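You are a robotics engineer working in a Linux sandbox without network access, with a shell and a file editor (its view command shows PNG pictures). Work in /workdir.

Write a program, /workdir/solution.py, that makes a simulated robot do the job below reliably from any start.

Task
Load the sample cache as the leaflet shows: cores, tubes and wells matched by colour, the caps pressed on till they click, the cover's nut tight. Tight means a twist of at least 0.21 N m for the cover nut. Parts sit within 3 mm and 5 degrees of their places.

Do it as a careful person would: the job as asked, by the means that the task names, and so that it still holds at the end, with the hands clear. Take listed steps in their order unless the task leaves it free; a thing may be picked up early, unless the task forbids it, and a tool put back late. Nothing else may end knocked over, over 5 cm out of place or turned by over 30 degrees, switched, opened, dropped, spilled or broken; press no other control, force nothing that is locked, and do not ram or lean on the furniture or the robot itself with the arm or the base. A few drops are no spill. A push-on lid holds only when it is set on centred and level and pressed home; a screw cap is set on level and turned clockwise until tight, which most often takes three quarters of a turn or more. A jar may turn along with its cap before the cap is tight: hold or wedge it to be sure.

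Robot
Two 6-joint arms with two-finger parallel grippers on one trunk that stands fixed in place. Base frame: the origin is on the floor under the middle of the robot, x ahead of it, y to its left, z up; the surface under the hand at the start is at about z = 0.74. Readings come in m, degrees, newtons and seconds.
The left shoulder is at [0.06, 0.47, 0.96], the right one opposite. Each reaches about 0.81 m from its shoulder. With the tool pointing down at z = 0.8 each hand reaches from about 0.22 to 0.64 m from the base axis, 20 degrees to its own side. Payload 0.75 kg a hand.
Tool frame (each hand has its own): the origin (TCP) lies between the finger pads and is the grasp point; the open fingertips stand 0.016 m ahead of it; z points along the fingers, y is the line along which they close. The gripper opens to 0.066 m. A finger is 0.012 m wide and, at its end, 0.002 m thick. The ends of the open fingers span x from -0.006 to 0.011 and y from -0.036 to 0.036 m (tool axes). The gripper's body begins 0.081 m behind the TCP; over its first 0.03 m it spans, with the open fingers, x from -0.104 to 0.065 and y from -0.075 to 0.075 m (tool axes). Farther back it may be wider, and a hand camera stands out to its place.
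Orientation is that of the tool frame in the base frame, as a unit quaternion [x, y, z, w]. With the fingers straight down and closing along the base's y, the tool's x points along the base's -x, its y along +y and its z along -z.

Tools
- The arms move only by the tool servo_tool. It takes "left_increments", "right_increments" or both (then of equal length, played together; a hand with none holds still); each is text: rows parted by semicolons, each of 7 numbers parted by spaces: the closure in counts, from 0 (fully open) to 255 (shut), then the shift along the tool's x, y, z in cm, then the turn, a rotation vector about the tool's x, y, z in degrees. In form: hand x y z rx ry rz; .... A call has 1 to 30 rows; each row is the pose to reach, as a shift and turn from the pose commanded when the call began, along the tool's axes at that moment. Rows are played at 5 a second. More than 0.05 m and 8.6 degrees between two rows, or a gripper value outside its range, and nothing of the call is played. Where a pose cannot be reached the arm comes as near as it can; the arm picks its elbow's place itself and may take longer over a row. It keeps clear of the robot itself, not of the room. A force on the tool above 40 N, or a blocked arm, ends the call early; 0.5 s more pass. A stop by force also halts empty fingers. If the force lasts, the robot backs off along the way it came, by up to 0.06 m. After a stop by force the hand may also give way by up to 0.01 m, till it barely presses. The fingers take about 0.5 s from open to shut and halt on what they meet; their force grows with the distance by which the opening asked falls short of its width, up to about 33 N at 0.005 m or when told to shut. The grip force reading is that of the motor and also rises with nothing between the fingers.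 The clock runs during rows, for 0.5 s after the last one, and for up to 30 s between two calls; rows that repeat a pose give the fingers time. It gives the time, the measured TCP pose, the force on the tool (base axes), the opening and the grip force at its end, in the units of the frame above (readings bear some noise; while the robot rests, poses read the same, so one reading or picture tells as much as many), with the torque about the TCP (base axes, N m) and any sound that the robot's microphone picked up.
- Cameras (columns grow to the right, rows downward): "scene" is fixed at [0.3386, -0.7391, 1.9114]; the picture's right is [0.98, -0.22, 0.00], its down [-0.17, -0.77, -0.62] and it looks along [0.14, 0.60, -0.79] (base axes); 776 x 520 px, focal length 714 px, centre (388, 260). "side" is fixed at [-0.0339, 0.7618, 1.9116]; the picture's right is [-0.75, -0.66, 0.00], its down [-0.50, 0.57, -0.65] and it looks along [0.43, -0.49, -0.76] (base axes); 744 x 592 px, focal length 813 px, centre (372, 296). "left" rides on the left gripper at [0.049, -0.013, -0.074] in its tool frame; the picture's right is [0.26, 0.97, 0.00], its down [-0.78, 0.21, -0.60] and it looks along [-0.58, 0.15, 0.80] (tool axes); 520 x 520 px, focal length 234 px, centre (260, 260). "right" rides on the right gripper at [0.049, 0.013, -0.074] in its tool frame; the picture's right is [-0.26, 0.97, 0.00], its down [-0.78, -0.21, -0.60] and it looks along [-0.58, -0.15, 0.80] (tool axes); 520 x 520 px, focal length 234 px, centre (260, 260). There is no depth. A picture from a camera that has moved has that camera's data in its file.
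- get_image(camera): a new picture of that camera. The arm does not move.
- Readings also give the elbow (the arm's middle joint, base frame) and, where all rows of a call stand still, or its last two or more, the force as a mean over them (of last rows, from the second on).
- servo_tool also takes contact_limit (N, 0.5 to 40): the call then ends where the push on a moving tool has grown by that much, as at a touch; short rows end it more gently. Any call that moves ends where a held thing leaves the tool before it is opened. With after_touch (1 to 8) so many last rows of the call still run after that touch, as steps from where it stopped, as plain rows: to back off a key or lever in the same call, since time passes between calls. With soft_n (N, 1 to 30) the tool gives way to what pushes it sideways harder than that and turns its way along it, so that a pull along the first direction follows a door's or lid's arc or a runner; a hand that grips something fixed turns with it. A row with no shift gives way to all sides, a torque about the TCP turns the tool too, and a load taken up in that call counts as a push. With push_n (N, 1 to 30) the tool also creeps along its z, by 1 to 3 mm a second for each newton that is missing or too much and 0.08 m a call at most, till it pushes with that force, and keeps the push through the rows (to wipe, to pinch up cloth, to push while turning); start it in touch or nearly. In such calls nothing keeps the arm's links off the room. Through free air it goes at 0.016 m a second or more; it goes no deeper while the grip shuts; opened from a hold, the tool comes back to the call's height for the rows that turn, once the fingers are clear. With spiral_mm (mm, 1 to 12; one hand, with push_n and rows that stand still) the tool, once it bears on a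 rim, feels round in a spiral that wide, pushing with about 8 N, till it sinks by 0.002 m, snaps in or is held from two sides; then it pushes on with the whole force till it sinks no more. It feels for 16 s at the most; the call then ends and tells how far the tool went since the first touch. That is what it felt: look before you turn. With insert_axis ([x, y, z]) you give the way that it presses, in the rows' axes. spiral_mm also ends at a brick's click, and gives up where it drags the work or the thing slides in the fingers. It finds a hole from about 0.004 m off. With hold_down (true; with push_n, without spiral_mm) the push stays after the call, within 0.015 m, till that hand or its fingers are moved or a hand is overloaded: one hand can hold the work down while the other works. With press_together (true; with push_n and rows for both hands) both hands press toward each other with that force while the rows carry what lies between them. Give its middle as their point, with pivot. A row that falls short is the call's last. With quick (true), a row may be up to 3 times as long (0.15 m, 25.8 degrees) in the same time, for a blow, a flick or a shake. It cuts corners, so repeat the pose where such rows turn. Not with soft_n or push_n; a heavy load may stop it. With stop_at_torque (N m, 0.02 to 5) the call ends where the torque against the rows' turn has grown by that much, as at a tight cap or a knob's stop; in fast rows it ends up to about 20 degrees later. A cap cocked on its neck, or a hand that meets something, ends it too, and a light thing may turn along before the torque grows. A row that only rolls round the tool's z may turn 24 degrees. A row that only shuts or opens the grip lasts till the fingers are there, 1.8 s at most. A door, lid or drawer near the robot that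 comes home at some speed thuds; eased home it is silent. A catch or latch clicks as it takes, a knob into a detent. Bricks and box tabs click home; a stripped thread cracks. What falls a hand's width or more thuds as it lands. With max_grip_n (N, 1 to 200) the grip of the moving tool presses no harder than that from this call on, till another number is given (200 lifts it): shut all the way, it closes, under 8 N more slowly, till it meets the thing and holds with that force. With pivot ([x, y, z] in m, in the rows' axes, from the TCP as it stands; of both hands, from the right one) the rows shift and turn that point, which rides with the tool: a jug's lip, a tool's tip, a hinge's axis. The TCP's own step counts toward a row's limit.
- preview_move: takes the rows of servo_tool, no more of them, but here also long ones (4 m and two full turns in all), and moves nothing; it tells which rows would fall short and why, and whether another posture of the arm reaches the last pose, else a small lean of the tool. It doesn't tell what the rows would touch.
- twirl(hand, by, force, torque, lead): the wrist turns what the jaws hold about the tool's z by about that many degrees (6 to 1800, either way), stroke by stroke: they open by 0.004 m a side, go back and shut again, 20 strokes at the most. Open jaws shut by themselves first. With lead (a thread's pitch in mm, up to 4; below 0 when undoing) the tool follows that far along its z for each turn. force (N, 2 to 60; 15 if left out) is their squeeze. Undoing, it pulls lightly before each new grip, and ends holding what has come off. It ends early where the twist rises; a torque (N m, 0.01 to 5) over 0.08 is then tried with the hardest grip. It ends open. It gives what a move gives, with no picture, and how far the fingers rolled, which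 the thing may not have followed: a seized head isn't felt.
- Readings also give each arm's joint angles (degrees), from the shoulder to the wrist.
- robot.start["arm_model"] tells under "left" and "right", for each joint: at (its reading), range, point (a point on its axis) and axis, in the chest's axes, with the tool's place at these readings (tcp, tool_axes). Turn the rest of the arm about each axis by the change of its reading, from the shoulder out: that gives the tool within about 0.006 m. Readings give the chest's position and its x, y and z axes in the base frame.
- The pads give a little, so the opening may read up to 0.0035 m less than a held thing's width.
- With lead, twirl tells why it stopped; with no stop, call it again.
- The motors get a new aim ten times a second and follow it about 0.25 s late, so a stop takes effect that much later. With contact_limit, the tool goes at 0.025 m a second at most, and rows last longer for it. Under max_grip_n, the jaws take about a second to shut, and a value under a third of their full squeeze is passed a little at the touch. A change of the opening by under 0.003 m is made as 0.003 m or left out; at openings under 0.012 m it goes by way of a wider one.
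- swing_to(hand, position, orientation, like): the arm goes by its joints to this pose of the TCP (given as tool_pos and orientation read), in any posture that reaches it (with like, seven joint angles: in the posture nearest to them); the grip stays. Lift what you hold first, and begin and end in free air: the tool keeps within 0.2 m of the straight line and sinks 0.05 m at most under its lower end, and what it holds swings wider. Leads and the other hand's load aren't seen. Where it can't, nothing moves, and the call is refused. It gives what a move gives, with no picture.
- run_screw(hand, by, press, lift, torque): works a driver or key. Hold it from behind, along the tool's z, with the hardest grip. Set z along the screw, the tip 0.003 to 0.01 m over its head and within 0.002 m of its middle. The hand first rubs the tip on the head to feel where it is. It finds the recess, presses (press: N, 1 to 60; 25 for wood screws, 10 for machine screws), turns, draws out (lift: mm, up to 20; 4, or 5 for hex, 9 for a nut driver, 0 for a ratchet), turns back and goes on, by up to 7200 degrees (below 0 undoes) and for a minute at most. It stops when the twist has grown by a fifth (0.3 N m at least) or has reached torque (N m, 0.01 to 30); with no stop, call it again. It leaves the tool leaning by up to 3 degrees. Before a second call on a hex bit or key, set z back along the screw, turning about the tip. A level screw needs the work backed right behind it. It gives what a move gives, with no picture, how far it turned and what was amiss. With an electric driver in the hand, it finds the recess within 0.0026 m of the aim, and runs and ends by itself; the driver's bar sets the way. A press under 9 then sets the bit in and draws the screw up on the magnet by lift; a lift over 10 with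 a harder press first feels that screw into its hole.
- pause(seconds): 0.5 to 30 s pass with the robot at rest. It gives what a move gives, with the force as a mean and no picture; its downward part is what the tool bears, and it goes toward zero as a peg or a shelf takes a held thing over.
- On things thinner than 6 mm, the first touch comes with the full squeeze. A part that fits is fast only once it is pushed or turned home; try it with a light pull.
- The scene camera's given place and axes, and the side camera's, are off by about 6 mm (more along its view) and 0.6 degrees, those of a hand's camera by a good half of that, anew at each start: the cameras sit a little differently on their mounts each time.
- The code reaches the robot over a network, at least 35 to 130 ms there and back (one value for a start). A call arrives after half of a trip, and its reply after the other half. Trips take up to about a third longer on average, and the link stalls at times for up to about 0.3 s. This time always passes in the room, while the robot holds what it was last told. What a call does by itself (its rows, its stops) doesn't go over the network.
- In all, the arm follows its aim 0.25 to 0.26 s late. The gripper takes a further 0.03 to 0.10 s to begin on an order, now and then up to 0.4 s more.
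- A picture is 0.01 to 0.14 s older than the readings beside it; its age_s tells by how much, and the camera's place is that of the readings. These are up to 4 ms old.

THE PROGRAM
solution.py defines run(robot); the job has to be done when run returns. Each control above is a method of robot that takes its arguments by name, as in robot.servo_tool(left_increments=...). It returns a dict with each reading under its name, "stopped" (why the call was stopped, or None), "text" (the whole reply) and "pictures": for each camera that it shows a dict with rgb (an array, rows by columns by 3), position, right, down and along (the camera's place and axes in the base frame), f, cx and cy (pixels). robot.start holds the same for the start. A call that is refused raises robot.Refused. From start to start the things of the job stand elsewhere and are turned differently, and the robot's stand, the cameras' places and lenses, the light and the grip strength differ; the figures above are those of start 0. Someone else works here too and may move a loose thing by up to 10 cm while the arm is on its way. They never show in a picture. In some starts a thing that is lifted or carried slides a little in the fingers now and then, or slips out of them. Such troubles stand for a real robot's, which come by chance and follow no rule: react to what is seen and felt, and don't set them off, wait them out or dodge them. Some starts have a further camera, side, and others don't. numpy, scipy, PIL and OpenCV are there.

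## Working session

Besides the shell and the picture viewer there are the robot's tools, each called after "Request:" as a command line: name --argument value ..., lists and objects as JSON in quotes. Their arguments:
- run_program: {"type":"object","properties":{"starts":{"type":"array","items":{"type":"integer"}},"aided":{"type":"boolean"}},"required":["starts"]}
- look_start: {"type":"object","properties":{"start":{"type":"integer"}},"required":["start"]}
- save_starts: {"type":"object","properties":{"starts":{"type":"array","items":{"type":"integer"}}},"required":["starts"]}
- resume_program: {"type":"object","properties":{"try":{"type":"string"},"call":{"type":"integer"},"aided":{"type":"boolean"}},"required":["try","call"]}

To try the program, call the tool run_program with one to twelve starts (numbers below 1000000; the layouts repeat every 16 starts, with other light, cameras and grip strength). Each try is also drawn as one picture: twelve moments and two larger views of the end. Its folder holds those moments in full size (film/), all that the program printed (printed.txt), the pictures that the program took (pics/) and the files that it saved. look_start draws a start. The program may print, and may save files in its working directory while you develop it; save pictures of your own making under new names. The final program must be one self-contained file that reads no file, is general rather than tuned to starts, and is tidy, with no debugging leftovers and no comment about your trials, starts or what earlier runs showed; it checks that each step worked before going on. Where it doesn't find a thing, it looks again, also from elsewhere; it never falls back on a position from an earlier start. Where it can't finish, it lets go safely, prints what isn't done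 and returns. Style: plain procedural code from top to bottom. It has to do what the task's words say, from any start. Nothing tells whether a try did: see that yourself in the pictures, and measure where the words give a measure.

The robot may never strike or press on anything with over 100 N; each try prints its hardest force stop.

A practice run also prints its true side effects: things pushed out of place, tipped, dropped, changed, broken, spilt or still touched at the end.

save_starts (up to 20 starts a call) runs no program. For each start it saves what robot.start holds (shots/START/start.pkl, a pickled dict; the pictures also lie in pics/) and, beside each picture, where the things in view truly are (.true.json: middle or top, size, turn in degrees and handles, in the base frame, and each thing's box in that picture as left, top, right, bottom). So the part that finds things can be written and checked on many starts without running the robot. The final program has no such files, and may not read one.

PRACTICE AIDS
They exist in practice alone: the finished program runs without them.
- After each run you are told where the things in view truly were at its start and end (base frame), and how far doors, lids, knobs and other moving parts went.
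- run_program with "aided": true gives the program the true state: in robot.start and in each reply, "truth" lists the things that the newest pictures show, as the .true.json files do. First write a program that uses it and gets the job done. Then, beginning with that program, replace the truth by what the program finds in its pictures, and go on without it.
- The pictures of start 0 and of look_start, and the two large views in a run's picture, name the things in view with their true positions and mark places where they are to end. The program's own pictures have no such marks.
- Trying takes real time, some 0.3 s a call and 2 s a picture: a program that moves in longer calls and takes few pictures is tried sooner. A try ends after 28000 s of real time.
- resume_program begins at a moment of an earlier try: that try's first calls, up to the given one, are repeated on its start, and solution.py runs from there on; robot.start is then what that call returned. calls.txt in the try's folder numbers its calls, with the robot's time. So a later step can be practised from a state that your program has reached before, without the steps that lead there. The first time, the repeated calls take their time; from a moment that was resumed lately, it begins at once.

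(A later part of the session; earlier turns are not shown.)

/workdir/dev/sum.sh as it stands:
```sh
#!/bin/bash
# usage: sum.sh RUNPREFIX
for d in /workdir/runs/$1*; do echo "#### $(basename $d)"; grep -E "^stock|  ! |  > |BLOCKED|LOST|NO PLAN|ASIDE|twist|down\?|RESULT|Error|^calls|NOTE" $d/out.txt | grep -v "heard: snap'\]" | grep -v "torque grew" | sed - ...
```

Request:
run_program --starts '[3,5,6,7,8,9,10,11,12,13,14,15]' --aided true

```text
start 3: the program ran to its end; ended at 1056 s after 760 calls; force stops 0; side effects: none; picture: runs/014_start3/film.png
truly, at the start (base frame, m): cache base middle [0.524, 0.144, 0.803], turned -89.0 degrees; black tube middle [0.568, 0.382, 0.783], turned 89.0 degrees; black basalt core middle [0.501, 0.328, 0.777], turned 89.0 degrees; red tube middle [0.628, 0.331, 0.775], turned -175.0 degrees; red sandstone core middle [0.5, 0.273, 0.777], turned 89.0 degrees; green tube middle [0.566, 0.272, 0.783], turned 89.0 degrees; green olivine core middle [0.502, 0.383, 0.777], turned 89.0 degrees; brass spacer middle [0.645, -0.037, 0.778], turned -80.0 degrees; cache cover middle [0.636, -0.128, 0.756], turned -90.0 degrees; seal cap middle [0.439, 0.014, 0.752], turned 86.0 degrees; seal cap middle [0.509, -0.077, 0.76], turned -86.0 degrees; seal cap middle [0.467, -0.096, 0.76], turned -170.0 degrees; cover nut middle [0.547, -0.166, 0.756], turned -68.0 degrees; cap board middle [0.559, -0.079, 0.753], turned -90.0 degrees; core holder middle [0.534, 0.328, 0.752], turned -91.0 degrees; blue t-shirt middle [0.526, -0.327, 0.768], its own corners (two of the hem, then the upper outer ends) [[0.548, -0.245, 0.742], [0.625, -0.41, 0.749], [0.502, -0.384, 0.741], [0.509, -0.3, 0.741]], the middle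 of its top edge [0.506, -0.392, 0.743], 20% lying open
truly, at the end (base frame, m): cache base middle [0.311, 0.001, 0.803], turned -112.0 degrees; black tube middle [0.343, -0.011, 0.783], turned 76.0 degrees; black basalt core middle [0.343, -0.011, 0.799], turned 49.0 degrees; red tube middle [0.305, 0.036, 0.783], turned 136.0 degrees; red sandstone core middle [0.306, 0.036, 0.799], turned 51.0 degrees; green tube middle [0.283, -0.02, 0.783], turned -32.0 degrees; green olivine core middle [0.283, -0.02, 0.799], turned -5.0 degrees; brass spacer middle [0.311, 0.001, 0.802], turned 44.0 degrees; cache cover middle [0.31, 0.001, 0.841], turned -24.0 degrees; seal cap middle [0.343, -0.011, 0.82], turned 148.0 degrees; seal cap middle [0.283, -0.02, 0.82], turned -64.0 degrees; seal cap middle [0.305, 0.036, 0.82], turned -124.0 degrees; cover nut middle [0.311, 0.001, 0.858], turned -147.0 degrees; blue t-shirt middle [0.526, -0.327, 0.768], its own corners (two of the hem, then the upper outer ends) [[0.548, -0.245, 0.742], [0.625, -0.41, 0.749], [0.502, -0.384, 0.741], [0.509, -0.3, 0.741]], the middle of its top edge [0.506, -0.392, 0.743], 20% lying open; core holder middle [0.533, 0.328, 0.752], turned -91.0 degrees; blue t-shirt middle [0.54, 0.56, 0.769], its own corners (two of the hem, then the upper outer ends) [[0.642, 0.512, 0.742], [0.543, 0.624, 0.741], [0.543, 0.603, 0.76], [0.576, 0.481, 0.741]], the middle of its top edge [0.472, 0.583, 0.745], 21% lying open
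RESULT True

start 5: the program ran to its end; ended at 943 s after 655 calls; force stops 0; side effects: none; picture: runs/014_start5/film.png
truly, at the start (base frame, m): cache base middle [0.582, 0.048, 0.803], turned 107.0 degrees; black tube middle [0.59, 0.366, 0.76], turned 26.0 degrees; black basalt core middle [0.518, 0.236, 0.777], turned 92.0 degrees; red tube middle [0.584, 0.238, 0.783], turned 92.0 degrees; red sandstone core middle [0.52, 0.181, 0.777], turned 92.0 degrees; green tube middle [0.586, 0.183, 0.783], turned 92.0 degrees; green olivine core middle [0.517, 0.291, 0.777], turned 92.0 degrees; brass spacer middle [0.45, -0.073, 0.77], turned -173.0 degrees; cache cover middle [0.64, -0.227, 0.756], turned 76.0 degrees; seal cap middle [0.503, -0.112, 0.76], turned -71.0 degrees; seal cap middle [0.449, -0.167, 0.752], turned 3.0 degrees; seal cap middle [0.507, -0.194, 0.76], turned 93.0 degrees; cover nut middle [0.468, -0.272, 0.75], turned 22.0 degrees; core holder middle [0.551, 0.237, 0.752], turned -88.0 degrees; cap board middle [0.57, -0.161, 0.753], turned -87.0 degrees
truly, at the end (base frame, m): cache base middle [0.31, 0.001, 0.803], turned 146.0 degrees; black tube middle [0.291, -0.028, 0.783], turned -167.0 degrees; black basalt core middle [0.291, -0.028, 0.799], turned 21.0 degrees; red tube middle [0.345, -0.001, 0.783], turned 103.0 degrees; red sandstone core middle [0.346, -0.001, 0.799], turned 94.0 degrees; green tube middle [0.294, 0.032, 0.783], turned 56.0 degrees; green olivine core middle [0.294, 0.032, 0.799], turned 48.0 degrees; brass spacer middle [0.31, 0.001, 0.802], turned -144.0 degrees; cache cover middle [0.31, 0.001, 0.841], turned 111.0 degrees; seal cap middle [0.294, 0.032, 0.82], turned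 -1.0 degrees; seal cap middle [0.345, -0.001, 0.82], turned -76.0 degrees; seal cap middle [0.291, -0.028, 0.82], turned 94.0 degrees; cover nut middle [0.31, 0.001, 0.858], turned 173.0 degrees; blue t-shirt middle [0.526, -0.427, 0.768], its own corners (two of the hem, then the upper outer ends) [[0.548, -0.345, 0.742], [0.625, -0.51, 0.749], [0.502, -0.484, 0.741], [0.509, -0.4, 0.741]], the middle of its top edge [0.506, -0.492, 0.743], 20% lying open; blue t-shirt middle [0.54, 0.462, 0.768], its own corners (two of the hem, then the upper outer ends) [[0.642, 0.413, 0.742], [0.543, 0.524, 0.741], [0.543, 0.503, 0.76], [0.576, 0.382, 0.741]], the middle of its top edge [0.472, 0.483, 0.745], 21% lying open; core holder middle [0.55, 0.238, 0.752], turned -89.0 degrees
RESULT True

start 6: the program ran to its end; ended at 1090 s after 729 calls; force stops 0; side effects: none; picture: runs/014_start6/film.png
truly, at the start (base frame, m): cache base middle [0.598, 0.048, 0.803], turned -81.0 degrees; black tube middle [0.658, 0.31, 0.75], turned 91.0 degrees; black basalt core middle [0.521, 0.228, 0.777], turned 90.0 degrees; red tube middle [0.587, 0.228, 0.783], turned 90.0 degrees; red sandstone core middle [0.521, 0.173, 0.777], turned 90.0 degrees; green tube middle [0.638, 0.217, 0.775], turned 60.0 degrees; green olivine core middle [0.521, 0.283, 0.777], turned 90.0 degrees; brass spacer middle [0.548, -0.051, 0.778], turned 8.0 degrees; cache cover middle [0.603, -0.22, 0.756], turned 10.0 degrees; seal cap middle [0.465, -0.019, 0.752], turned 13.0 degrees; seal cap middle [0.511, -0.109, 0.76], turned -150.0 degrees; seal cap middle [0.448, -0.192, 0.752], turned 105.0 degrees; cover nut middle [0.508, -0.246, 0.756], turned 94.0 degrees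; core holder middle [0.554, 0.228, 0.752], turned -90.0 degrees; cap board middle [0.566, -0.152, 0.753], turned -86.0 degrees; blue t-shirt middle [0.54, 0.461, 0.769], its own corners (two of the hem, then the upper outer ends) [[0.641, 0.413, 0.742], [0.543, 0.524, 0.741], [0.543, 0.503, 0.76], [0.576, 0.381, 0.741]], the middle of its top edge [0.472, 0.483, 0.745], 21% lying open
truly, at the end (base frame, m): cache base middle [0.305, 0.011, 0.803], turned -77.0 degrees; black tube middle [0.339, 0.019, 0.783], turned -63.0 degrees; black basalt core middle [0.339, 0.018, 0.799], turned 89.0 degrees; red tube middle [0.281, 0.036, 0.783], turned 58.0 degrees; red sandstone core middle [0.281, 0.035, 0.799], turned 74.0 degrees; green tube middle [0.295, -0.023, 0.783], turned -13.0 degrees; green olivine core middle [0.295, -0.022, 0.799], turned 49.0 degrees; brass spacer middle [0.306, 0.011, 0.802], turned -74.0 degrees; cache cover middle [0.305, 0.012, 0.841], turned 52.0 degrees; seal cap middle [0.295, -0.023, 0.82], turned -148.0 degrees; seal cap middle [0.281, 0.036, 0.82], turned 177.0 degrees; seal cap middle [0.339, 0.019, 0.82], turned -168.0 degrees; cover nut middle [0.305, 0.011, 0.858], turned -141.0 degrees; blue t-shirt middle [0.526, -0.427, 0.768], its own corners (two of the hem, then the upper outer ends) [[0.548, -0.345, 0.742], [0.625, -0.51, 0.749], [0.503, -0.484, 0.741], [0.509, -0.4, 0.741]], the middle of its top edge [0.506, -0.492, 0.743], 20% lying open; blue t-shirt middle [0.54, 0.461, 0.769], its own corners (two of the hem, then the upper outer ends) [[0.641, 0.413, 0.742], [0.543, 0.524, 0.741], [0.543, 0.503, 0.76], [0.576, 0.381, 0.741]], the middle of its top edge [0.472, 0.483, 0.745], 21% lying open; core holder middle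 [0.553, 0.229, 0.752], turned -90.0 degrees
RESULT True

start 7: the program ran to its end; ended at 961 s after 662 calls; force stops 0; side effects: none; picture: runs/014_start7/film.png
truly, at the start (base frame, m): cache base middle [0.59, 0.069, 0.803], turned -89.0 degrees; black tube middle [0.61, 0.321, 0.783], turned -156.0 degrees; black basalt core middle [0.506, 0.241, 0.777], turned 84.0 degrees; red tube middle [0.572, 0.235, 0.783], turned 84.0 degrees; red sandstone core middle [0.501, 0.186, 0.777], turned 84.0 degrees; green tube middle [0.567, 0.18, 0.783], turned 84.0 degrees; green olivine core middle [0.512, 0.296, 0.777], turned 84.0 degrees; brass spacer middle [0.628, -0.068, 0.778], turned -116.0 degrees; cache cover middle [0.592, -0.222, 0.756], turned -69.0 degrees; seal cap middle [0.453, -0.027, 0.752], turned 87.0 degrees; seal cap middle [0.503, -0.104, 0.76], turned -176.0 degrees; seal cap middle [0.481, -0.171, 0.76], turned -143.0 degrees; cover nut middle [0.493, -0.245, 0.756], turned 90.0 degrees; core holder middle [0.539, 0.238, 0.752], turned -96.0 degrees; blue t-shirt middle [0.54, 0.46, 0.769], its own corners (two of the hem, then the upper outer ends) [[0.642, 0.412, 0.742], [0.543, 0.524, 0.741], [0.543, 0.503, 0.76], [0.576, 0.381, 0.741]], the middle of its top edge [0.472, 0.483, 0.745], 21% lying open; blue t-shirt middle [0.526, -0.427, 0.768], its own corners (two of the hem, then the upper outer ends) [[0.548, -0.345, 0.742], [0.625, -0.51, 0.749], [0.502, -0.484, 0.741], [0.509, -0.4, 0.741]], the middle of its top edge [0.506, -0.492, 0.743], 20% lying open
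truly, at the end (base frame, m): cache base middle [0.303, -0.009, 0.803], turned -59.0 degrees; black tube middle [0.334, 0.009, 0.783], turned 120.0 degrees; black basalt core middle [0.334, 0.009, 0.799], turned 35.0 degrees; red tube middle [0.273, 0.008, 0.783], turned 45.0 degrees; red sandstone core middle [0.273, 0.007, 0.799], turned 55.0 degrees; green tube middle [0.304, -0.044, 0.783], turned 27.0 degrees; green olivine core middle [0.304, -0.044, 0.799], turned 34.0 degrees; brass spacer middle [0.303, -0.008, 0.802], turned -54.0 degrees; cache cover middle [0.303, -0.008, 0.841], turned -34.0 degrees; seal cap middle [0.273, 0.008, 0.82], turned 10.0 degrees; seal cap middle [0.304, -0.044, 0.82], turned -154.0 degrees; seal cap middle [0.334, 0.009, 0.82], turned -141.0 degrees; cover nut middle [0.303, -0.009, 0.858], turned 84.0 degrees; blue t-shirt middle [0.526, -0.427, 0.768], its own corners (two of the hem, then the upper outer ends) [[0.548, -0.345, 0.742], [0.625, -0.51, 0.749], [0.502, -0.484, 0.741], [0.509, -0.4, 0.741]], the middle of its top edge [0.506, -0.492, 0.743], 20% lying open; blue t-shirt middle [0.54, 0.46, 0.769], its own corners (two of the hem, then the upper outer ends) [[0.642, 0.412, 0.742], [0.543, 0.524, 0.741], [0.543, 0.503, 0.76], [0.576, 0.381, 0.741]], the middle of its top edge [0.472, 0.483, 0.745], 21% lying open; core holder middle [0.538, 0.239, 0.752], turned -96.0 degrees
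RESULT True

start 8: the program ran to its end; ended at 1040 s after 703 calls; force stops 0; side effects: none; picture: runs/014_start8/film.png
truly, at the start (base frame, m): cache base middle [0.604, 0.066, 0.803], turned -89.0 degrees; black tube middle [0.584, 0.283, 0.783], turned 91.0 degrees; black basalt core middle [0.519, 0.227, 0.777], turned 91.0 degrees; red tube middle [0.632, 0.208, 0.775], turned 4.0 degrees; red sandstone core middle [0.519, 0.172, 0.777], turned 91.0 degrees; green tube middle [0.585, 0.173, 0.783], turned 91.0 degrees; green olivine core middle [0.518, 0.282, 0.777], turned 91.0 degrees; brass spacer middle [0.488, -0.008, 0.747], turned -168.0 degrees; cache cover middle [0.639, -0.195, 0.756], turned 168.0 degrees; seal cap middle [0.513, -0.084, 0.76], turned -55.0 degrees; seal cap middle [0.508, -0.147, 0.76], turned 89.0 degrees; seal cap middle [0.434, -0.161, 0.752], turned -100.0 degrees; cover nut middle [0.539, -0.215, 0.756], turned -57.0 degrees; cap board middle [0.558, -0.155, 0.753], turned -90.0 degrees; core holder middle [0.552, 0.227, 0.752], turned -89.0 degrees; blue t-shirt middle [0.526, -0.427, 0.768], its own corners (two of the hem, then the upper outer ends) [[0.548, -0.345, 0.742], [0.625, -0.51, 0.749], [0.502, -0.484, 0.741], [0.509, -0.4, 0.741]], the middle of its top edge [0.506, -0.492, 0.743], 20% lying open
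truly, at the end (base frame, m): cache base middle [0.304, -0.003, 0.803], turned -93.0 degrees; black tube middle [0.339, -0.005, 0.783], turned 101.0 degrees; black basalt core middle [0.339, -0.005, 0.799], turned 82.0 degrees; red tube middle [0.288, 0.029, 0.783], turned -26.0 degrees; red sandstone core middle [0.288, 0.029, 0.799], turned 70.0 degrees; green tube middle [0.285, -0.032, 0.783], turned -2.0 degrees; green olivine core middle [0.285, -0.032, 0.799], turned 19.0 degrees; brass spacer middle [0.303, -0.002, 0.802], turned 1.0 degrees; cache cover middle [0.304, -0.002, 0.841], turned -159.0 degrees; seal cap middle [0.288, 0.029, 0.82], turned 14.0 degrees; seal cap middle [0.285, -0.032, 0.82], turned 110.0 degrees; seal cap middle [0.339, -0.005, 0.82], turned 68.0 degrees; cover nut middle [0.304, -0.003, 0.858], turned -129.0 degrees; blue t-shirt middle [0.526, -0.427, 0.768], its own corners (two of the hem, then the upper outer ends) [[0.548, -0.345, 0.742], [0.625, -0.51, 0.749], [0.502, -0.484, 0.741], [0.509, -0.4, 0.741]], the middle of its top edge [0.506, -0.492, 0.743], 20% lying open; blue t-shirt middle [0.54, 0.46, 0.769], its own corners (two of the hem, then the upper outer ends) [[0.642, 0.412, 0.742], [0.543, 0.524, 0.741], [0.543, 0.503, 0.76], [0.576, 0.381, 0.741]], the middle of its top edge [0.472, 0.483, 0.745], 21% lying open; core holder middle [0.551, 0.228, 0.752], turned -89.0 degrees
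RESULT True

start 9: the program ran to its end; ended at 966 s after 677 calls; force stops 0; side effects: none; picture: runs/014_start9/film.png
truly, at the start (base frame, m): cache base middle [0.556, -0.06, 0.803], turned -89.0 degrees; black tube middle [0.577, 0.266, 0.759], turned 117.0 degrees; black basalt core middle [0.514, 0.138, 0.777], turned 81.0 degrees; red tube middle [0.579, 0.128, 0.783], turned 81.0 degrees; red sandstone core middle [0.505, 0.084, 0.777], turned 81.0 degrees; green tube middle [0.57, 0.074, 0.783], turned 81.0 degrees; green olivine core middle [0.522, 0.193, 0.777], turned 81.0 degrees; brass spacer middle [0.448, -0.161, 0.77], turned 48.0 degrees; cache cover middle [0.612, -0.304, 0.756], turned 90.0 degrees; seal cap middle [0.566, -0.191, 0.76], turned -131.0 degrees; seal cap middle [0.484, -0.242, 0.76], turned 77.0 degrees; seal cap middle [0.512, -0.288, 0.76], turned 90.0 degrees; cover nut middle [0.511, -0.348, 0.756], turned 90.0 degrees; blue motor lead middle [0.582, 0.825, 0.743]; cap board middle [0.577, -0.259, 0.753], turned -90.0 degrees; green motor lead middle [0.615, 0.825, 0.743]
truly, at the end (base frame, m): cache base middle [0.302, -0.007, 0.803], turned -114.0 degrees; black tube middle [0.334, -0.021, 0.783], turned -130.0 degrees; black basalt core middle [0.335, -0.021, 0.799], turned 51.0 degrees; red tube middle [0.299, 0.028, 0.783], turned 51.0 degrees; red sandstone core middle [0.298, 0.029, 0.799], turned 63.0 degrees; green tube middle [0.274, -0.027, 0.783], turned 93.0 degrees; green olivine core middle [0.274, -0.027, 0.799], turned 95.0 degrees; brass spacer middle [0.303, -0.007, 0.802], turned -53.0 degrees; cache cover middle [0.303, -0.007, 0.841], turned 139.0 degrees;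 seal cap middle [0.274, -0.027, 0.82], turned -99.0 degrees; seal cap middle [0.299, 0.028, 0.82], turned 140.0 degrees; seal cap middle [0.334, -0.021, 0.82], turned -178.0 degrees; cover nut middle [0.302, -0.007, 0.858], turned -40.0 degrees; blue t-shirt middle [0.539, 0.362, 0.768], its own corners (two of the hem, then the upper outer ends) [[0.642, 0.313, 0.742], [0.543, 0.424, 0.741], [0.543, 0.404, 0.76], [0.579, 0.281, 0.741]], the middle of its top edge [0.472, 0.383, 0.745], 21% lying open; blue t-shirt middle [0.526, -0.527, 0.768], its own corners (two of the hem, then the upper outer ends) [[0.548, -0.445, 0.742], [0.626, -0.61, 0.749], [0.503, -0.584, 0.741], [0.509, -0.5, 0.741]], the middle of its top edge [0.506, -0.592, 0.743], 20% lying open; cap board middle [0.577, -0.259, 0.753], turned -90.0 degrees
RESULT True

start 10: the program ran to its end; ended at 1006 s after 683 calls; force stops 0; side effects: none; picture: runs/014_start10/film.png
truly, at the start (base frame, m): cache base middle [0.582, 0.044, 0.803], turned -93.0 degrees; black tube middle [0.569, 0.292, 0.783], turned 96.0 degrees; black basalt core middle [0.509, 0.23, 0.777], turned 96.0 degrees; red tube middle [0.575, 0.237, 0.783], turned 96.0 degrees; red sandstone core middle [0.515, 0.175, 0.777], turned 96.0 degrees; green tube middle [0.581, 0.182, 0.783], turned 96.0 degrees; green olivine core middle [0.503, 0.284, 0.777], turned 96.0 degrees; brass spacer middle [0.449, -0.204, 0.77], turned -49.0 degrees; cache cover middle [0.631, -0.21, 0.756], turned -157.0 degrees; seal cap middle [0.477, -0.017, 0.752], turned -1.0 degrees; seal cap middle [0.549, -0.105, 0.76], turned 10.0 degrees; seal cap middle [0.485, -0.125, 0.76], turned 136.0 degrees; cover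 nut middle [0.452, -0.269, 0.75], turned -91.0 degrees; core holder middle [0.542, 0.233, 0.752], turned -84.0 degrees; cap board middle [0.558, -0.155, 0.753], turned -90.0 degrees; blue t-shirt middle [0.54, 0.46, 0.769], its own corners (two of the hem, then the upper outer ends) [[0.642, 0.412, 0.742], [0.543, 0.524, 0.741], [0.543, 0.503, 0.76], [0.576, 0.381, 0.741]], the middle of its top edge [0.472, 0.483, 0.745], 21% lying open
truly, at the end (base frame, m): cache base middle [0.312, 0.007, 0.803], turned -66.0 degrees; black tube middle [0.344, 0.021, 0.783], turned -13.0 degrees; black basalt core middle [0.344, 0.02, 0.799], turned 114.0 degrees; red tube middle [0.283, 0.027, 0.783], turned 55.0 degrees; red sandstone core middle [0.284, 0.027, 0.799], turned 62.0 degrees; green tube middle [0.308, -0.028, 0.783], turned 20.0 degrees; green olivine core middle [0.308, -0.028, 0.799], turned 53.0 degrees; brass spacer middle [0.312, 0.006, 0.802], turned -158.0 degrees; cache cover middle [0.312, 0.007, 0.841], turned -116.0 degrees; seal cap middle [0.344, 0.021, 0.82], turned -54.0 degrees; seal cap middle [0.308, -0.028, 0.82], turned 22.0 degrees; seal cap middle [0.283, 0.027, 0.82], turned 100.0 degrees; cover nut middle [0.312, 0.007, 0.858], turned 130.0 degrees; blue t-shirt middle [0.526, -0.427, 0.768], its own corners (two of the hem, then the upper outer ends) [[0.548, -0.345, 0.742], [0.625, -0.51, 0.749], [0.502, -0.484, 0.741], [0.509, -0.4, 0.741]], the middle of its top edge [0.506, -0.492, 0.743], 20% lying open; blue t-shirt middle [0.54, 0.46, 0.769], its own corners (two of the hem, then the upper outer ends) [[0.642, 0.412, 0.742], [0.543, 0.524, 0.741], [0.543, 0.503, 0.76], [0.576, 0.381, 0.741]], the middle of its top edge [0.472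, 0.483, 0.745], 21% lying open; core holder middle [0.542, 0.233, 0.752], turned -84.0 degrees
RESULT True

start 11: the program ran to its end; ended at 945 s after 677 calls; force stops 0; side effects: none; picture: runs/014_start11/film.png
truly, at the start (base frame, m): cache base middle [0.554, 0.045, 0.803], turned -97.0 degrees; black tube middle [0.575, 0.37, 0.76], turned 178.0 degrees; black basalt core middle [0.534, 0.24, 0.777], turned 93.0 degrees; red tube middle [0.6, 0.244, 0.783], turned 93.0 degrees; red sandstone core middle [0.537, 0.185, 0.777], turned 93.0 degrees; green tube middle [0.671, 0.187, 0.75], turned -93.0 degrees; green olivine core middle [0.531, 0.295, 0.777], turned 93.0 degrees; brass spacer middle [0.544, -0.091, 0.778], turned 85.0 degrees; cache cover middle [0.664, -0.199, 0.756], turned -18.0 degrees; seal cap middle [0.509, -0.099, 0.76], turned 90.0 degrees; seal cap middle [0.51, -0.154, 0.76], turned 90.0 degrees; seal cap middle [0.51, -0.209, 0.76], turned 90.0 degrees; cover nut middle [0.511, -0.269, 0.756], turned 90.0 degrees; cap board middle [0.575, -0.178, 0.753], turned -90.0 degrees; blue t-shirt middle [0.526, -0.427, 0.768], its own corners (two of the hem, then the upper outer ends) [[0.548, -0.345, 0.742], [0.625, -0.51, 0.749], [0.503, -0.484, 0.741], [0.509, -0.4, 0.741]], the middle of its top edge [0.506, -0.492, 0.743], 20% lying open; core holder middle [0.567, 0.242, 0.752], turned -87.0 degrees
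truly, at the end (base frame, m): cache base middle [0.3, 0.0, 0.803], turned -83.0 degrees; black tube middle [0.334, 0.005, 0.783], turned -75.0 degrees; black basalt core middle [0.334, 0.004, 0.799], turned 95.0 degrees; red tube middle [0.278, 0.028, 0.783], turned 41.0 degrees; red sandstone core middle [0.278, 0.028, 0.799], turned 60.0 degrees; green tube middle [0.286, -0.032, 0.783], turned -121.0 degrees; green olivine core middle [0.286, -0.031, 0.799], turned 33.0 degrees; brass spacer middle [0.3, 0.0, 0.802], turned -27.0 degrees; cache cover middle [0.299, 0.0, 0.841], turned 53.0 degrees; seal cap middle [0.278, 0.028, 0.82], turned 163.0 degrees; seal cap middle [0.286, -0.032, 0.82], turned 113.0 degrees; seal cap middle [0.334, 0.005, 0.82], turned 69.0 degrees; cover nut middle [0.3, 0.0, 0.858], turned -110.0 degrees; blue t-shirt middle [0.526, -0.427, 0.768], its own corners (two of the hem, then the upper outer ends) [[0.548, -0.345, 0.742], [0.625, -0.51, 0.749], [0.503, -0.484, 0.741], [0.509, -0.4, 0.741]], the middle of its top edge [0.506, -0.492, 0.743], 20% lying open; blue t-shirt middle [0.539, 0.462, 0.768], its own corners (two of the hem, then the upper outer ends) [[0.642, 0.413, 0.742], [0.543, 0.524, 0.741], [0.543, 0.504, 0.76], [0.58, 0.382, 0.741]], the middle of its top edge [0.472, 0.483, 0.745], 21% lying open; core holder middle [0.564, 0.242, 0.752], turned -88.0 degrees
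RESULT True

start 12: the program ran to its end; ended at 1003 s after 700 calls; force stops 0; side effects: none; picture: runs/014_start12/film.png
truly, at the start (base frame, m): cache base middle [0.508, 0.096, 0.803], turned -86.0 degrees; black tube middle [0.659, 0.335, 0.75], turned 84.0 degrees; black basalt core middle [0.518, 0.282, 0.777], turned 84.0 degrees; red tube middle [0.584, 0.276, 0.783], turned 84.0 degrees; red sandstone core middle [0.513, 0.228, 0.777], turned 84.0 degrees; green tube middle [0.666, 0.271, 0.75], turned 94.0 degrees; green olivine core middle [0.524, 0.337, 0.777], turned 84.0 degrees; brass spacer middle [0.593, -0.068, 0.778], turned -32.0 degrees; cache cover middle [0.665, -0.179, 0.756], turned 89.0 degrees; seal cap middle [0.544, -0.036, 0.76], turned 62.0 degrees; seal cap middle [0.453, -0.062, 0.752], turned -53.0 degrees; seal cap middle [0.545, -0.114, 0.76], turned 162.0 degrees; cover nut middle [0.54, -0.218, 0.756], turned -60.0 degrees; core holder middle [0.551, 0.279, 0.752], turned -96.0 degrees
truly, at the end (base frame, m): cache base middle [0.302, -0.002, 0.803], turned -89.0 degrees; black tube middle [0.337, -0.001, 0.783], turned -71.0 degrees; black basalt core middle [0.337, -0.001, 0.799], turned 82.0 degrees; red tube middle [0.284, 0.028, 0.783], turned 37.0 degrees; red sandstone core middle [0.284, 0.028, 0.799], turned 48.0 degrees; green tube middle [0.285, -0.033, 0.783], turned -62.0 degrees; green olivine core middle [0.285, -0.033, 0.799], turned 19.0 degrees; brass spacer middle [0.302, -0.002, 0.802], turned -131.0 degrees; cache cover middle [0.303, -0.002, 0.841], turned 98.0 degrees; seal cap middle [0.285, -0.033, 0.82], turned 56.0 degrees; seal cap middle [0.284, 0.028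, 0.82], turned 4.0 degrees; seal cap middle [0.337, -0.001, 0.82], turned 113.0 degrees; cover nut middle [0.302, -0.002, 0.858], turned 138.0 degrees; blue t-shirt middle [0.526, -0.377, 0.768], its own corners (two of the hem, then the upper outer ends) [[0.548, -0.295, 0.742], [0.625, -0.46, 0.749], [0.502, -0.434, 0.741], [0.509, -0.35, 0.741]], the middle of its top edge [0.506, -0.442, 0.743], 20% lying open; core holder middle [0.549, 0.279, 0.752], turned -96.0 degrees; blue t-shirt middle [0.54, 0.51, 0.769], its own corners (two of the hem, then the upper outer ends) [[0.642, 0.462, 0.742], [0.543, 0.574, 0.741], [0.543, 0.553, 0.76], [0.576, 0.431, 0.741]], the middle of its top edge [0.472, 0.533, 0.745], 21% lying open
RESULT True

start 13: the program ran to its end; ended at 951 s after 662 calls; force stops 0; side effects: none; picture: runs/014_start13/film.png
truly, at the start (base frame, m): cache base middle [0.562, 0.045, 0.803], turned -87.0 degrees; black tube middle [0.603, 0.355, 0.757], turned -144.0 degrees; black basalt core middle [0.504, 0.239, 0.777], turned 79.0 degrees; red tube middle [0.569, 0.227, 0.783], turned 79.0 degrees; red sandstone core middle [0.494, 0.185, 0.777], turned 79.0 degrees; green tube middle [0.558, 0.173, 0.783], turned 79.0 degrees; green olivine core middle [0.514, 0.293, 0.777], turned 79.0 degrees; brass spacer middle [0.593, -0.066, 0.778], turned 64.0 degrees; cache cover middle [0.651, -0.19, 0.756], turned 14.0 degrees; seal cap middle [0.474, -0.03, 0.752], turned -94.0 degrees; seal cap middle [0.548, -0.125, 0.76], turned 24.0 degrees; seal cap middle [0.481, -0.22, 0.76], turned -117.0 degrees; cover nut middle [0.502, -0.268, 0.756], turned 90.0 degrees; core holder middle [0.536, 0.233, 0.752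], turned -101.0 degrees; blue t-shirt middle [0.54, 0.462, 0.768], its own corners (two of the hem, then the upper outer ends) [[0.643, 0.414, 0.742], [0.543, 0.524, 0.741], [0.543, 0.503, 0.76], [0.575, 0.382, 0.741]], the middle of its top edge [0.472, 0.483, 0.745], 21% lying open
truly, at the end (base frame, m): cache base middle [0.304, -0.001, 0.803], turned -89.0 degrees; black tube middle [0.339, 0.0, 0.783], turned -3.0 degrees; black basalt core middle [0.339, 0.0, 0.799], turned 81.0 degrees; red tube middle [0.287, 0.03, 0.783], turned 46.0 degrees; red sandstone core middle [0.287, 0.03, 0.799], turned 61.0 degrees; green tube middle [0.288, -0.031, 0.783], turned 0.0 degrees; green olivine core middle [0.288, -0.031, 0.799], turned 17.0 degrees; brass spacer middle [0.305, -0.001, 0.802], turned -152.0 degrees; cache cover middle [0.305, 0.0, 0.841], turned 49.0 degrees; seal cap middle [0.287, 0.03, 0.82], turned -37.0 degrees; seal cap middle [0.288, -0.031, 0.82], turned 66.0 degrees; seal cap middle [0.339, 0.0, 0.82], turned -141.0 degrees; cover nut middle [0.304, -0.001, 0.858], turned -111.0 degrees; blue t-shirt middle [0.526, -0.427, 0.768], its own corners (two of the hem, then the upper outer ends) [[0.548, -0.345, 0.742], [0.625, -0.51, 0.749], [0.502, -0.484, 0.741], [0.509, -0.4, 0.741]], the middle of its top edge [0.506, -0.492, 0.743], 20% lying open; blue t-shirt middle [0.54, 0.462, 0.768], its own corners (two of the hem, then the upper outer ends) [[0.643, 0.414, 0.742], [0.543, 0.524, 0.741], [0.543, 0.503, 0.76], [0.575, 0.382, 0.741]], the middle of its top edge [0.472, 0.483, 0.745], 21% lying open; core holder middle [0.535, 0.233, 0.752], turned -101.0 degrees
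RESULT True

start 14: the program ran to its end; ended at 1294 s after 897 calls; force stops 0; side effects: none; picture: runs/014_start14/film.png
truly, at the start (base frame, m): cache base middle [0.528, 0.158, 0.803], turned -93.0 degrees; black tube middle [0.635, 0.426, 0.775], turned 83.0 degrees; black basalt core middle [0.496, 0.326, 0.777], turned 100.0 degrees; red tube middle [0.561, 0.337, 0.783], turned 100.0 degrees; red sandstone core middle [0.506, 0.272, 0.777], turned 100.0 degrees; green tube middle [0.571, 0.283, 0.783], turned 100.0 degrees; green olivine core middle [0.487, 0.38, 0.777], turned 100.0 degrees; brass spacer middle [0.592, 0.029, 0.778], turned -96.0 degrees; cache cover middle [0.664, -0.13, 0.756], turned -79.0 degrees; seal cap middle [0.553, -0.007, 0.76], turned -85.0 degrees; seal cap middle [0.507, -0.024, 0.76], turned 87.0 degrees; seal cap middle [0.448, -0.125, 0.752], turned -5.0 degrees; cover nut middle [0.5, -0.139, 0.756], turned 87.0 degrees; core holder middle [0.529, 0.332, 0.752], turned -80.0 degrees; blue t-shirt middle [0.54, 0.56, 0.769], its own corners (two of the hem, then the upper outer ends) [[0.642, 0.512, 0.742], [0.543, 0.624, 0.741], [0.543, 0.603, 0.76], [0.576, 0.481, 0.741]], the middle of its top edge [0.472, 0.583, 0.745], 21% lying open; cap board middle [0.57, -0.053, 0.753], turned -93.0 degrees
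truly, at the end (base frame, m): cache base middle [0.301, 0.003, 0.803], turned -84.0 degrees; black tube middle [0.336, 0.006, 0.783], turned 75.0 degrees; black basalt core middle [0.336, 0.006, 0.799], turned 89.0 degrees; red tube middle [0.28, 0.031, 0.783], turned 53.0 degrees; red sandstone core middle [0.281, 0.032, 0.799], turned 67.0 degrees; green tube middle [0.287, -0.029, 0.783], turned 4.0 degrees; green olivine core middle [0.287, -0.028, 0.799], turned 29.0 degrees; brass spacer middle [0.301, 0.003, 0.802], turned -118.0 degrees; cache cover middle [0.301, 0.003, 0.841], turned -138.0 degrees; seal cap middle [0.336, 0.006, 0.82], turned -110.0 degrees; seal cap middle [0.287, -0.029, 0.82], turned 96.0 degrees; seal cap middle [0.28, 0.031, 0.82], turned 76.0 degrees; cover nut middle [0.301, 0.003, 0.858], turned -101.0 degrees; blue t-shirt middle [0.526, -0.327, 0.768], its own corners (two of the hem, then the upper outer ends) [[0.548, -0.245, 0.742], [0.625, -0.41, 0.749], [0.502, -0.384, 0.741], [0.509, -0.3, 0.741]], the middle of its top edge [0.506, -0.392, 0.743], 20% lying open; core holder middle [0.527, 0.332, 0.752], turned -80.0 degrees; blue t-shirt middle [0.54, 0.56, 0.769], its own corners (two of the hem, then the upper outer ends) [[0.642, 0.512, 0.742], [0.543, 0.624, 0.741], [0.543, 0.603, 0.76], [0.576, 0.481, 0.741]], the middle of its top edge [0.472, 0.583, 0.745], 21% lying open
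RESULT True

start 15: the program ran to its end; ended at 1047 s after 734 calls; force stops 0; side effects: none; picture: runs/014_start15/film.png
truly, at the start (base frame, m): cache base middle [0.58, 0.065, 0.803], turned 97.0 degrees; black tube middle [0.655, 0.313, 0.75], turned -99.0 degrees; black basalt core middle [0.513, 0.25, 0.777], turned 89.0 degrees; red tube middle [0.579, 0.249, 0.783], turned 89.0 degrees; red sandstone core middle [0.512, 0.195, 0.777], turned 89.0 degrees; green tube middle [0.578, 0.194, 0.783], turned 89.0 degrees; green olivine core middle [0.514, 0.305, 0.777], turned 89.0 degrees; brass spacer middle [0.603, -0.275, 0.747], turned 3.0 degrees; cache cover middle [0.607, -0.126, 0.756], turned -10.0 degrees; seal cap middle [0.499, -0.035, 0.76], turned 20.0 degrees; seal cap middle [0.451, -0.102, 0.752], turned 100.0 degrees; seal cap middle [0.48, -0.16, 0.76], turned -148.0 degrees; cover nut middle [0.478, -0.253, 0.753], turned 165.0 degrees; core holder middle [0.546, 0.249, 0.752], turned -91.0 degrees; blue t-shirt middle [0.54, 0.46, 0.769], its own corners (two of the hem, then the upper outer ends) [[0.642, 0.412, 0.742], [0.543, 0.524, 0.741], [0.543, 0.503, 0.76], [0.576, 0.381, 0.741]], the middle of its top edge [0.472, 0.483, 0.745], 21% lying open; cap board middle [0.57, -0.13, 0.753], turned -87.0 degrees
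truly, at the end (base frame, m): cache base middle [0.296, 0.004, 0.803], turned 65.0 degrees; black tube middle [0.265, 0.018, 0.783], turned -4.0 degrees; black basalt core middle [0.265, 0.018, 0.799], turned 47.0 degrees; red tube middle [0.299, -0.031, 0.783], turned 29.0 degrees; red sandstone core middle [0.299, -0.031, 0.799], turned 56.0 degrees; green tube middle [0.325, 0.024, 0.783], turned 6.0 degrees; green olivine core middle [0.325, 0.023, 0.799], turned 16.0 degrees; brass spacer middle [0.296, 0.003, 0.802], turned 171.0 degrees; cache cover middle [0.297, 0.003, 0.841], turned 15.0 degrees; seal cap middle [0.299, -0.031, 0.82], turned 27.0 degrees; seal cap middle [0.265, 0.018, 0.82], turned 66.0 degrees; seal cap middle [0.325, 0.024, 0.82], turned -147.0 degrees; cover nut middle [0.296, 0.004, 0.858], turned -26.0 degrees; blue t-shirt middle [0.526, -0.427, 0.768], its own corners (two of the hem, then the upper outer ends) [[0.548, -0.345, 0.742], [0.625, -0.51, 0.749], [0.502, -0.484, 0.741], [0.509, -0.4, 0.741]], the middle of its top edge [0.506, -0.492, 0.743], 20% lying open; blue t-shirt middle [0.54, 0.46, 0.769], its own corners (two of the hem, then the upper outer ends) [[0.642, 0.412, 0.742], [0.543, 0.524, 0.741], [0.543, 0.503, 0.76], [0.576, 0.381, 0.741]], the middle of its top edge [0.472, 0.483, 0.745], 21% lying open; core holder middle [0.545, 0.249, 0.752], turned -91.0 degrees
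RESULT True
```

```bash
cd /workdir; dev/sum.sh 014 190 | grep -v "^stock.*call \(63\|1[89].\)$" | grep -v "down?\|RESULT True" | awk '/twist/{split($0,a,"]"); n=split(a[1],b," "); t=t" "b[n]; next} {if(t!=""){print "twist"t; t=""} print}' | sed 's/^\(gtube\|rtube\|btube\).*/&/' | cut -c1-200; sed -n 28,42p /tmp/top.txt
```

```text
#### 014_start10
twist 0.25 0.32 0.34 0.38
calls 683 real 2187
gtube: l b| rtube: l b| btube: l b| rcore: l b| bcore: l b| gcore: l b| Ncap: r b| Ncap: r b| Ncap: l Ncap: l b| Nspacer: r b| Ncover: r b| Nnut: r b| 6 
#### 014_start11
  NOTE base unseen from above 296
twist 0.35 0.4
calls 676 real 2126
rtube: l b| gtube: l gtube: l b| btube: l b| rcore: l b| bcore: l b| gcore: l b| Ncap: r b| Ncap: r b| Ncap: r b| Nspacer: r b| Ncover: r b| Nnut: r b| 6 
#### 014_start12
  NOTE base unseen from above 257
  NOTE base unseen from above 320
twist 0.32 0.39
calls 698 real 2001
rtube: l b| gtube: l gtube: l b| btube: l btube: l b| rcore: l b| bcore: l b| gcore: l b| Ncap: r b| Ncap: r b| Ncap: r b| Nspacer: r b| Ncover: r b| Nnut: r b| 6 
#### 014_start13
  NOTE base unseen from above 279
   BLOCKED
   BLOCKED
twist 0.28 0.4
calls 662 real 2059
gtube: l b| rtube: l b| btube: btube: l b| rcore: l b| bcore: l b| gcore: l b| Ncap: r b| Ncap: r b| Ncap: r b| Nspacer: r r r b| Ncover: r b| Nnut: r b| 6 
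#### 014_start14
stock rtube:1.34/2.0 gtube:1.37/1.4 btube:None rcore:1.56/0.5 gcore:1.56/1.4 bcore:1.67/1.6 cap:1.80/3.0 cap:1.73/1.9 cap:1.65/2.2 spacer:1.73/1.2 cover:1.57/4.1 nut:1.57/2.6 call 107
stock rtube:1.54/2.5 gtube:1.59/1.6 btube:None rcore:1.59/1.4 gcore:1.61/2.0 bcore:1.67/2.2 cap:1.77/1.4 cap:1.74/1.7 cap:1.64/2.9 spacer:1.74/1.3 cover:1.61/2.0 nut:1.62/0.3 call 236
stock rtube:1.41/2.5 gtube:1.37/2.0 btube:None rcore:1.55/1.7 gcore:1.59/1.8 bcore:1.66/2.3 cap:1.80/1.0 cap:1.64/1.1 cap:1.62/1.7 spacer:1.76/1.3 cover:1.61/1.7 nut:1.62/0.3 call 280
stock rtube:base gtube:base btube:1.25/2.7 rcore:1.50/2.0 gcore:1.63/2.7 bcore:1.65/2.8 cap:1.80/1.1 cap:1.72/0.5 cap:1.65/1.7 spacer:1.76/1.2 cover:1.65/1.8 nut:1.65/0.4 call 403
  ! 647 servo_tool stopped in row 6 (left hand): the held thing left the tool; the commanded pose is now the measured one
  LOST 0.0
stock rtube:base gtube:base btube:base rcore:base gcore:base bcore:base cap:base cap:base cap:base spacer:1.31/2.8 cover:1.65/1.7 nut:1.63/0.7 call 712
  NOTE base unseen from above 755
twist 0.26 0.31 0.35 0.43
calls 896 real 2448
gtube: l b| rtube: l b| N btube: l b| rcore: l b| bcore: l b| gcore: l b| Ncap: r b| Ncap: r b| Ncap: r b| Nspacer: l l N Nspacer: l Nspacer: l b| Ncover: r b| Nnut: r b| 8 
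#### 014_start15
  NOTE base unseen from above 582
twist 0.31 0.33 0.34 0.45
calls 731 real 2132
gtube: l b| rtube: l b| btube: l btube: l b| rcore: l b| bcore: l b| gcore: l b| Ncap: r b| Ncap: r b| Ncap: r Ncap: r b| Nspacer: r Nspacer: r b| Ncover: r b| Nnut: r b| 6 
#### 014_start3
   BLOCKED
   BLOCKED
   BLOCKED
   BLOCKED
   BLOCKED
   BLOCKED
  NOTE base unseen from above 602
twist 0.33 0.4
calls 759 real 2103
gtube: l b| rtube: l b| btube: l b| rcore: l b| bcore: l b| gcore: l b| Ncap: r b| Ncap: r b| Ncap: l Ncap: l Ncap: l l l l l l l b| Nspacer: r r b| Ncover: r b| Nnut: r b| 6 
#### 014_start5
  NOTE base unseen from above 270
twist 0.21 0.28 0.36
calls 655 real 2082
gtube: l b| rtube: l b| btube: l b| rcore: l b| bcore: l b| gcore: l b| Ncap: r b| Ncap: r b| Ncap: r b| Nspacer: r b| Ncover: r b| Nnut: r b| 5 
#### 014_start6
  NOTE base unseen from above 299
twist 0.11 0.19 0.25 0.32 0.38
calls 726 real 2161
rtube: l b| gtube: l b| btube: l btube: l b| rcore: l b| bcore: l b| gcore: l b| Ncap: r b| Ncap: l Ncap: l b| Ncap: r Ncap: r b| Nspacer: r b| Ncover: r b| Nnut: r b| 6 
#### 014_start7
twist 0.28 0.33 0.15 0.14 0.31 0.27 0.32 0.35 0.4
calls 662 real 2010
gtube: l b| rtube: l b| btube: l b| rcore: l b| bcore: l b| gcore: l b| Ncap: r b| Ncap: r b| Ncap: r b| Nspacer: r b| Ncover: r b| Nnut: r b| 5 
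#### 014_start8
  NOTE base unseen from above 545
twist 0.14 0.17 0.26 0.23 0.3 0.32 0.38
calls 701 real 2044
gtube: l b| rtube: l b| btube: l b| rcore: l b| bcore: l b| gcore: l b| Ncap: r b| Ncap: r b| Ncap: r Ncap: r b| Nspacer: Nspacer: r b| Ncover: r b| Nnut: r b| 6 
#### 014_start9
  NOTE base unseen from above 279
   BLOCKED
twist 0.22 0.31 0.32 0.37
calls 677 real 2269
gtube: l b| rtube: l b| btube: l b| rcore: l b| bcore: l b| gcore: l b| Ncap: r b| Ncap: r b| Ncap: r r b| Nspacer: r b| Ncover: r b| Nnut: r b| 6 
Mem:            3984         339        3270          13         603        3645
%Cpu(s):  0.0 us,  2.4 sy,  0.0 ni, 90.5 id,  0.0 wa,  0.0 hi,  0.0 si,  7.1 st 
MiB Mem :   3984.7 total,   2789.4 free,    829.1 used,    594.9 buff/cache     
MiB Swap:      0.0 total,      0.0 free,      0.0 used.   3155.7 avail Mem 

  PID USER      PR  NI    VIRT    RES    SHR S  %CPU  %MEM     TIME+ COMMAND
    1 root      10 -10   74224  19772   9916 S   0.0   0.5   1:07.29 process_a+
    2 root      20   0       0      0      0 S   0.0   0.0   0:00.00 kthreadd
    3 root      20   0       0      0      0 S   0.0   0.0   0:00.00 pool_work+
    4 root       0 -20       0      0      0 I   0.0   0.0   0:00.00 kworker/R+
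    5 root       0 -20       0      0      0 I   0.0   0.0   0:00.00 kworker/R+
    6 root       0 -20       0      0      0 I   0.0   0.0   0:00.00 kworker/R+
    7 root       0 -20       0      0      0 I   0.0   0.0   0:00.00 kworker/R+
               total        used        free      shared  buff/cache   available
Mem:            3984         829        2789          13         594        3155
```

```bash
cd /workdir && awk '/^== cap None room/{n++} n>=3' runs/014_start3/out.txt | sed '/^== cover/q' | sed -e 's/array//g' | cut -c1-170 | head -120
```

```text
== cap None room call 453
  plan left [-48.79  57.79  53.89  -5.09  60.25 138.59] lean 90 score 3.4
  refit 0.8 [(0.89, 0.86, ([ 0.12, -0.91, -1.06]), ([-0.99,  0.11,  0.05])), (0.91, 0.87, ([ 0.2 , -0.66, -1.12]), ([-0.99,  0.09,  0.05]))]
    off [ 0.22 -0.02  1.43]
  shut 0.0225
== cap None left call 467
  put down [368.7  181.88 752.  ] [-0.73  0.68 -0.  ] [-48.25  32.58 104.58  16.63  44.09 162.68]
  held 0 0.93 89 0.86 0.86 [-0.17  0.43  0.1 ] [-0.01 -0.41  0.34]
== cap None room call 476
  plan left [-43.03  34.91 141.21   1.96 -51.42  -1.29] lean 35 score 4.8
  refit 0.7 [(0.77, 0.86, ([-0.72, -2.96,  0.34]), ([-0.73,  0.68, -0.03])), (0.76, 0.85, ([-0.73, -2.94,  0.43]), ([-0.73,  0.68, -0.03]))]
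    off [-0.84  0.31 -1.32]
    off [-0.11  0.33 -0.43]
  shut 0.023
== cap None left call 491
  put down [360. 190. 740.] [0. 0. 1.] [-42.4   55.34  66.77   0.89  92.27  -3.73]
  held 0 0.93 73 0.93 0.93 [-2.09  0.69  3.04] [0.07 1.16 0.08]
== cap None room call 500
  plan left [-38.06  32.31 106.49 -12.52  40.85  94.17] lean 10 score 5.6
  refit 0.87 [(0.88, 0.96, ([-1.02,  1.41,  1.24]), ([-0.01, -0.01,  1.  ])), (0.87, 0.95, ([-1.03,  1.41,  1.32]), ([-0.01, -0.01,  1.  ]))]
    off [-0.4   1.1  -0.01]
    off [ 0.21  0.4  -0.11]
  shut 0.0221
== cap None left call 515
  base True 2 [ 2.13 -2.73  0.17]
  held 1 0.82 61 0.76 0.76 [-0.71  0.27  1.03] [-0.29 -0.91  0.05]
   truth [ 0.7 -2.6  1.5] tilt 0 z [0.831, 0.855] base [0.311, 0.002] -111.0
    off [-0.33 -0.45  0.6 ]
   in [0.52 0.03 5.72] [-3.2, 6.4, 0.5]
   BLOCKED
== cap None left call 527
  base True 2 [-0.19 -0.22  0.02]
  held 0 0.81 71 0.82 0.82 [ 0.25 -0.   -0.35] [-0.22  0.73  0.03]
   truth [-1.4  0.8 -1.5] tilt 0 z [0.831, 0.855] base [0.311, 0.002] -111.0
    off [-1.   -0.01 -0.87]
    off [-0.8  -0.2  -0.58]
   in [ 0.93 -2.21  6.13] [1.4, -2.4, 6.8]
   BLOCKED
== cap None left call 536
  base True 2 [ 0.39 -0.31 -0.02]
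  held 0 0.79 69 0.8 0.8 [0.05 0.03 0.01] [ 0.02  0.33 -0.01]
   truth [ 1.4 -3.2  0.8] tilt 1 z [0.832, 0.856] base [0.311, 0.002] -111.0
    off [0.3  0.87 3.18]
    off [0.79 0.27 0.77]
    off [ 0.2   0.46 -0.61]
   in [ 1.24 -0.6   6.2 ] [-1.2, 1.2, 3.8]
   BLOCKED
== cap None left call 546
  base True 2 [-0.22 -1.28 -0.35]
  held 0 0.78 73 0.8 0.8 [-0.04  0.07  0.1 ] [-0.13  0.06  0.02]
   truth [-0.2 -3.5  0.1] tilt 1 z [0.832, 0.856] base [0.311, 0.002] -111.0
    off [ 0.14  1.46 -1.39]
    off [-0.17  0.66 -0.09]
   in [ 1.01 -1.14  6.03] [0.2, -0.8, 3.2]
   BLOCKED
== cap None left call 555
  base True 2 [0.15 0.56 0.38]
  held 0 0.76 72 0.77 0.77 [ 0.05  0.   -0.08] [-0.03  0.01  0.01]
   truth [ 3.1 -2.5  0.3] tilt 0 z [0.833, 0.857] base [0.311, 0.002] -111.0
    off [-1.18  1.46  0.08]
    off [-0.56  0.37  0.67]
   in [ 1.36 -0.28  5.77] [-3.8, 6.0, -0.3]
   BLOCKED
== cap None left call 564
  base True 2 [-0.07  0.82 -0.09]
  held 0 0.77 67 0.78 0.78 [-0.02 -0.02  0.01] [ 0.06 -0.02 -0.01]
   truth [ 2.2 -3.2  0.9] tilt 1 z [0.832, 0.856] base [0.311, 0.002] -111.0
    off [0.1  0.54 0.25]
   in [ 0.93 -1.12  6.07] [0.3, 0.1, 6.1]
   BLOCKED
== cap None left call 572
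  base True 2 [-0.07 -0.35  0.19]
  held 1 0.83 71 0.79 0.75 [-1.36  0.3   1.41] [-0.47 -0.87  0.09]
   truth [ 0.3 -3.2  1.6] tilt 1 z [0.831, 0.856] base [0.311, 0.002] -111.0
    off [-0.65  0.51 -0.04]
   in [ 1.17  0.3  -0.04] [-2.6, 4.0, -0.7]
   press 8 [-0.18  3.32 -0.36] [-1.2, 3.4, 11.1]
  > 581 servo_tool ['heard: snap']
   press 15 [ 0.67  2.7  -2.04] [-0.6, 1.5, 19.6]
  seated? 0.82 42 [-0.38  0.23  0.12] [0.66, 0.5, 0.26, 0.16, 0.24, 0.03]
   truth [-0.5 -0.1  0.8] tilt 0 z [0.808, 0.832] base [0.311, 0.002] -111.0
== cap None base call 586
== spacer None room call 586
  plan right [ 34.72  64.01  41.41  14.27  32.14 -23.04] lean 40 score 3.7
  refit 0.89 [(0.95, 0.88, ([ 1.32,  2.31, -1.43]), ([0.01, 0.  , 1.  ])), (0.95, 0.88, ([ 1.4 ,  2.37, -1.56]), ([0.01, 0.  , 1.  ]))]
    off [0.52 0.37 2.86]
    off [-0.75 -0.89 -1.16]
    off [-0.83 -0.67 -0.89]
  shut 0.0145
== spacer None right call 598
  NOTE base unseen from above 602
  base True 2 [-1.25  3.86 -0.13]
  held 0 0.76 134 0.7 0.7 [-0.76 -0.61 -2.36] [ 0.06 -1.03 -0.06]
   truth [-1.   1.  -1.2] tilt 0 z [0.877, 0.938] base [0.311, 0.002] -111.0
== spacer None right call 610
  base True 2 [ 0.68 -0.65  0.51]
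  held 0 0.9 136 0.84 0.84 [-0.04 -0.06 -0.62] [-0.   -0.37  0.  ]
   truth [-0.8 -0.8 -0.1] tilt 1 z [0.874, 0.935] base [0.311, 0.002] -111.0
    off [ 0.44 -0.16 -2.46]
    off [ 0.3  -0.03 -3.16]
    off [0.87 0.7  0.23]
   in [-0.42 -0.33  0.62] [-4.5, -3.8, -2.3]
   end [-0.02 -0.41 -0.18] [-3.2, -3.6, 0.1]
  seated? 0.91 35 [ 0.01 -0.03  0.12] [0.71, 0.55, 0.49, 0.46, 0.42, 0.39]
   truth [ 0.   0.  -0.6] tilt 0 z [0.772, 0.833] base [0.311, 0.002] -111.0
== spacer None base call 629
== cover None room call 629
```

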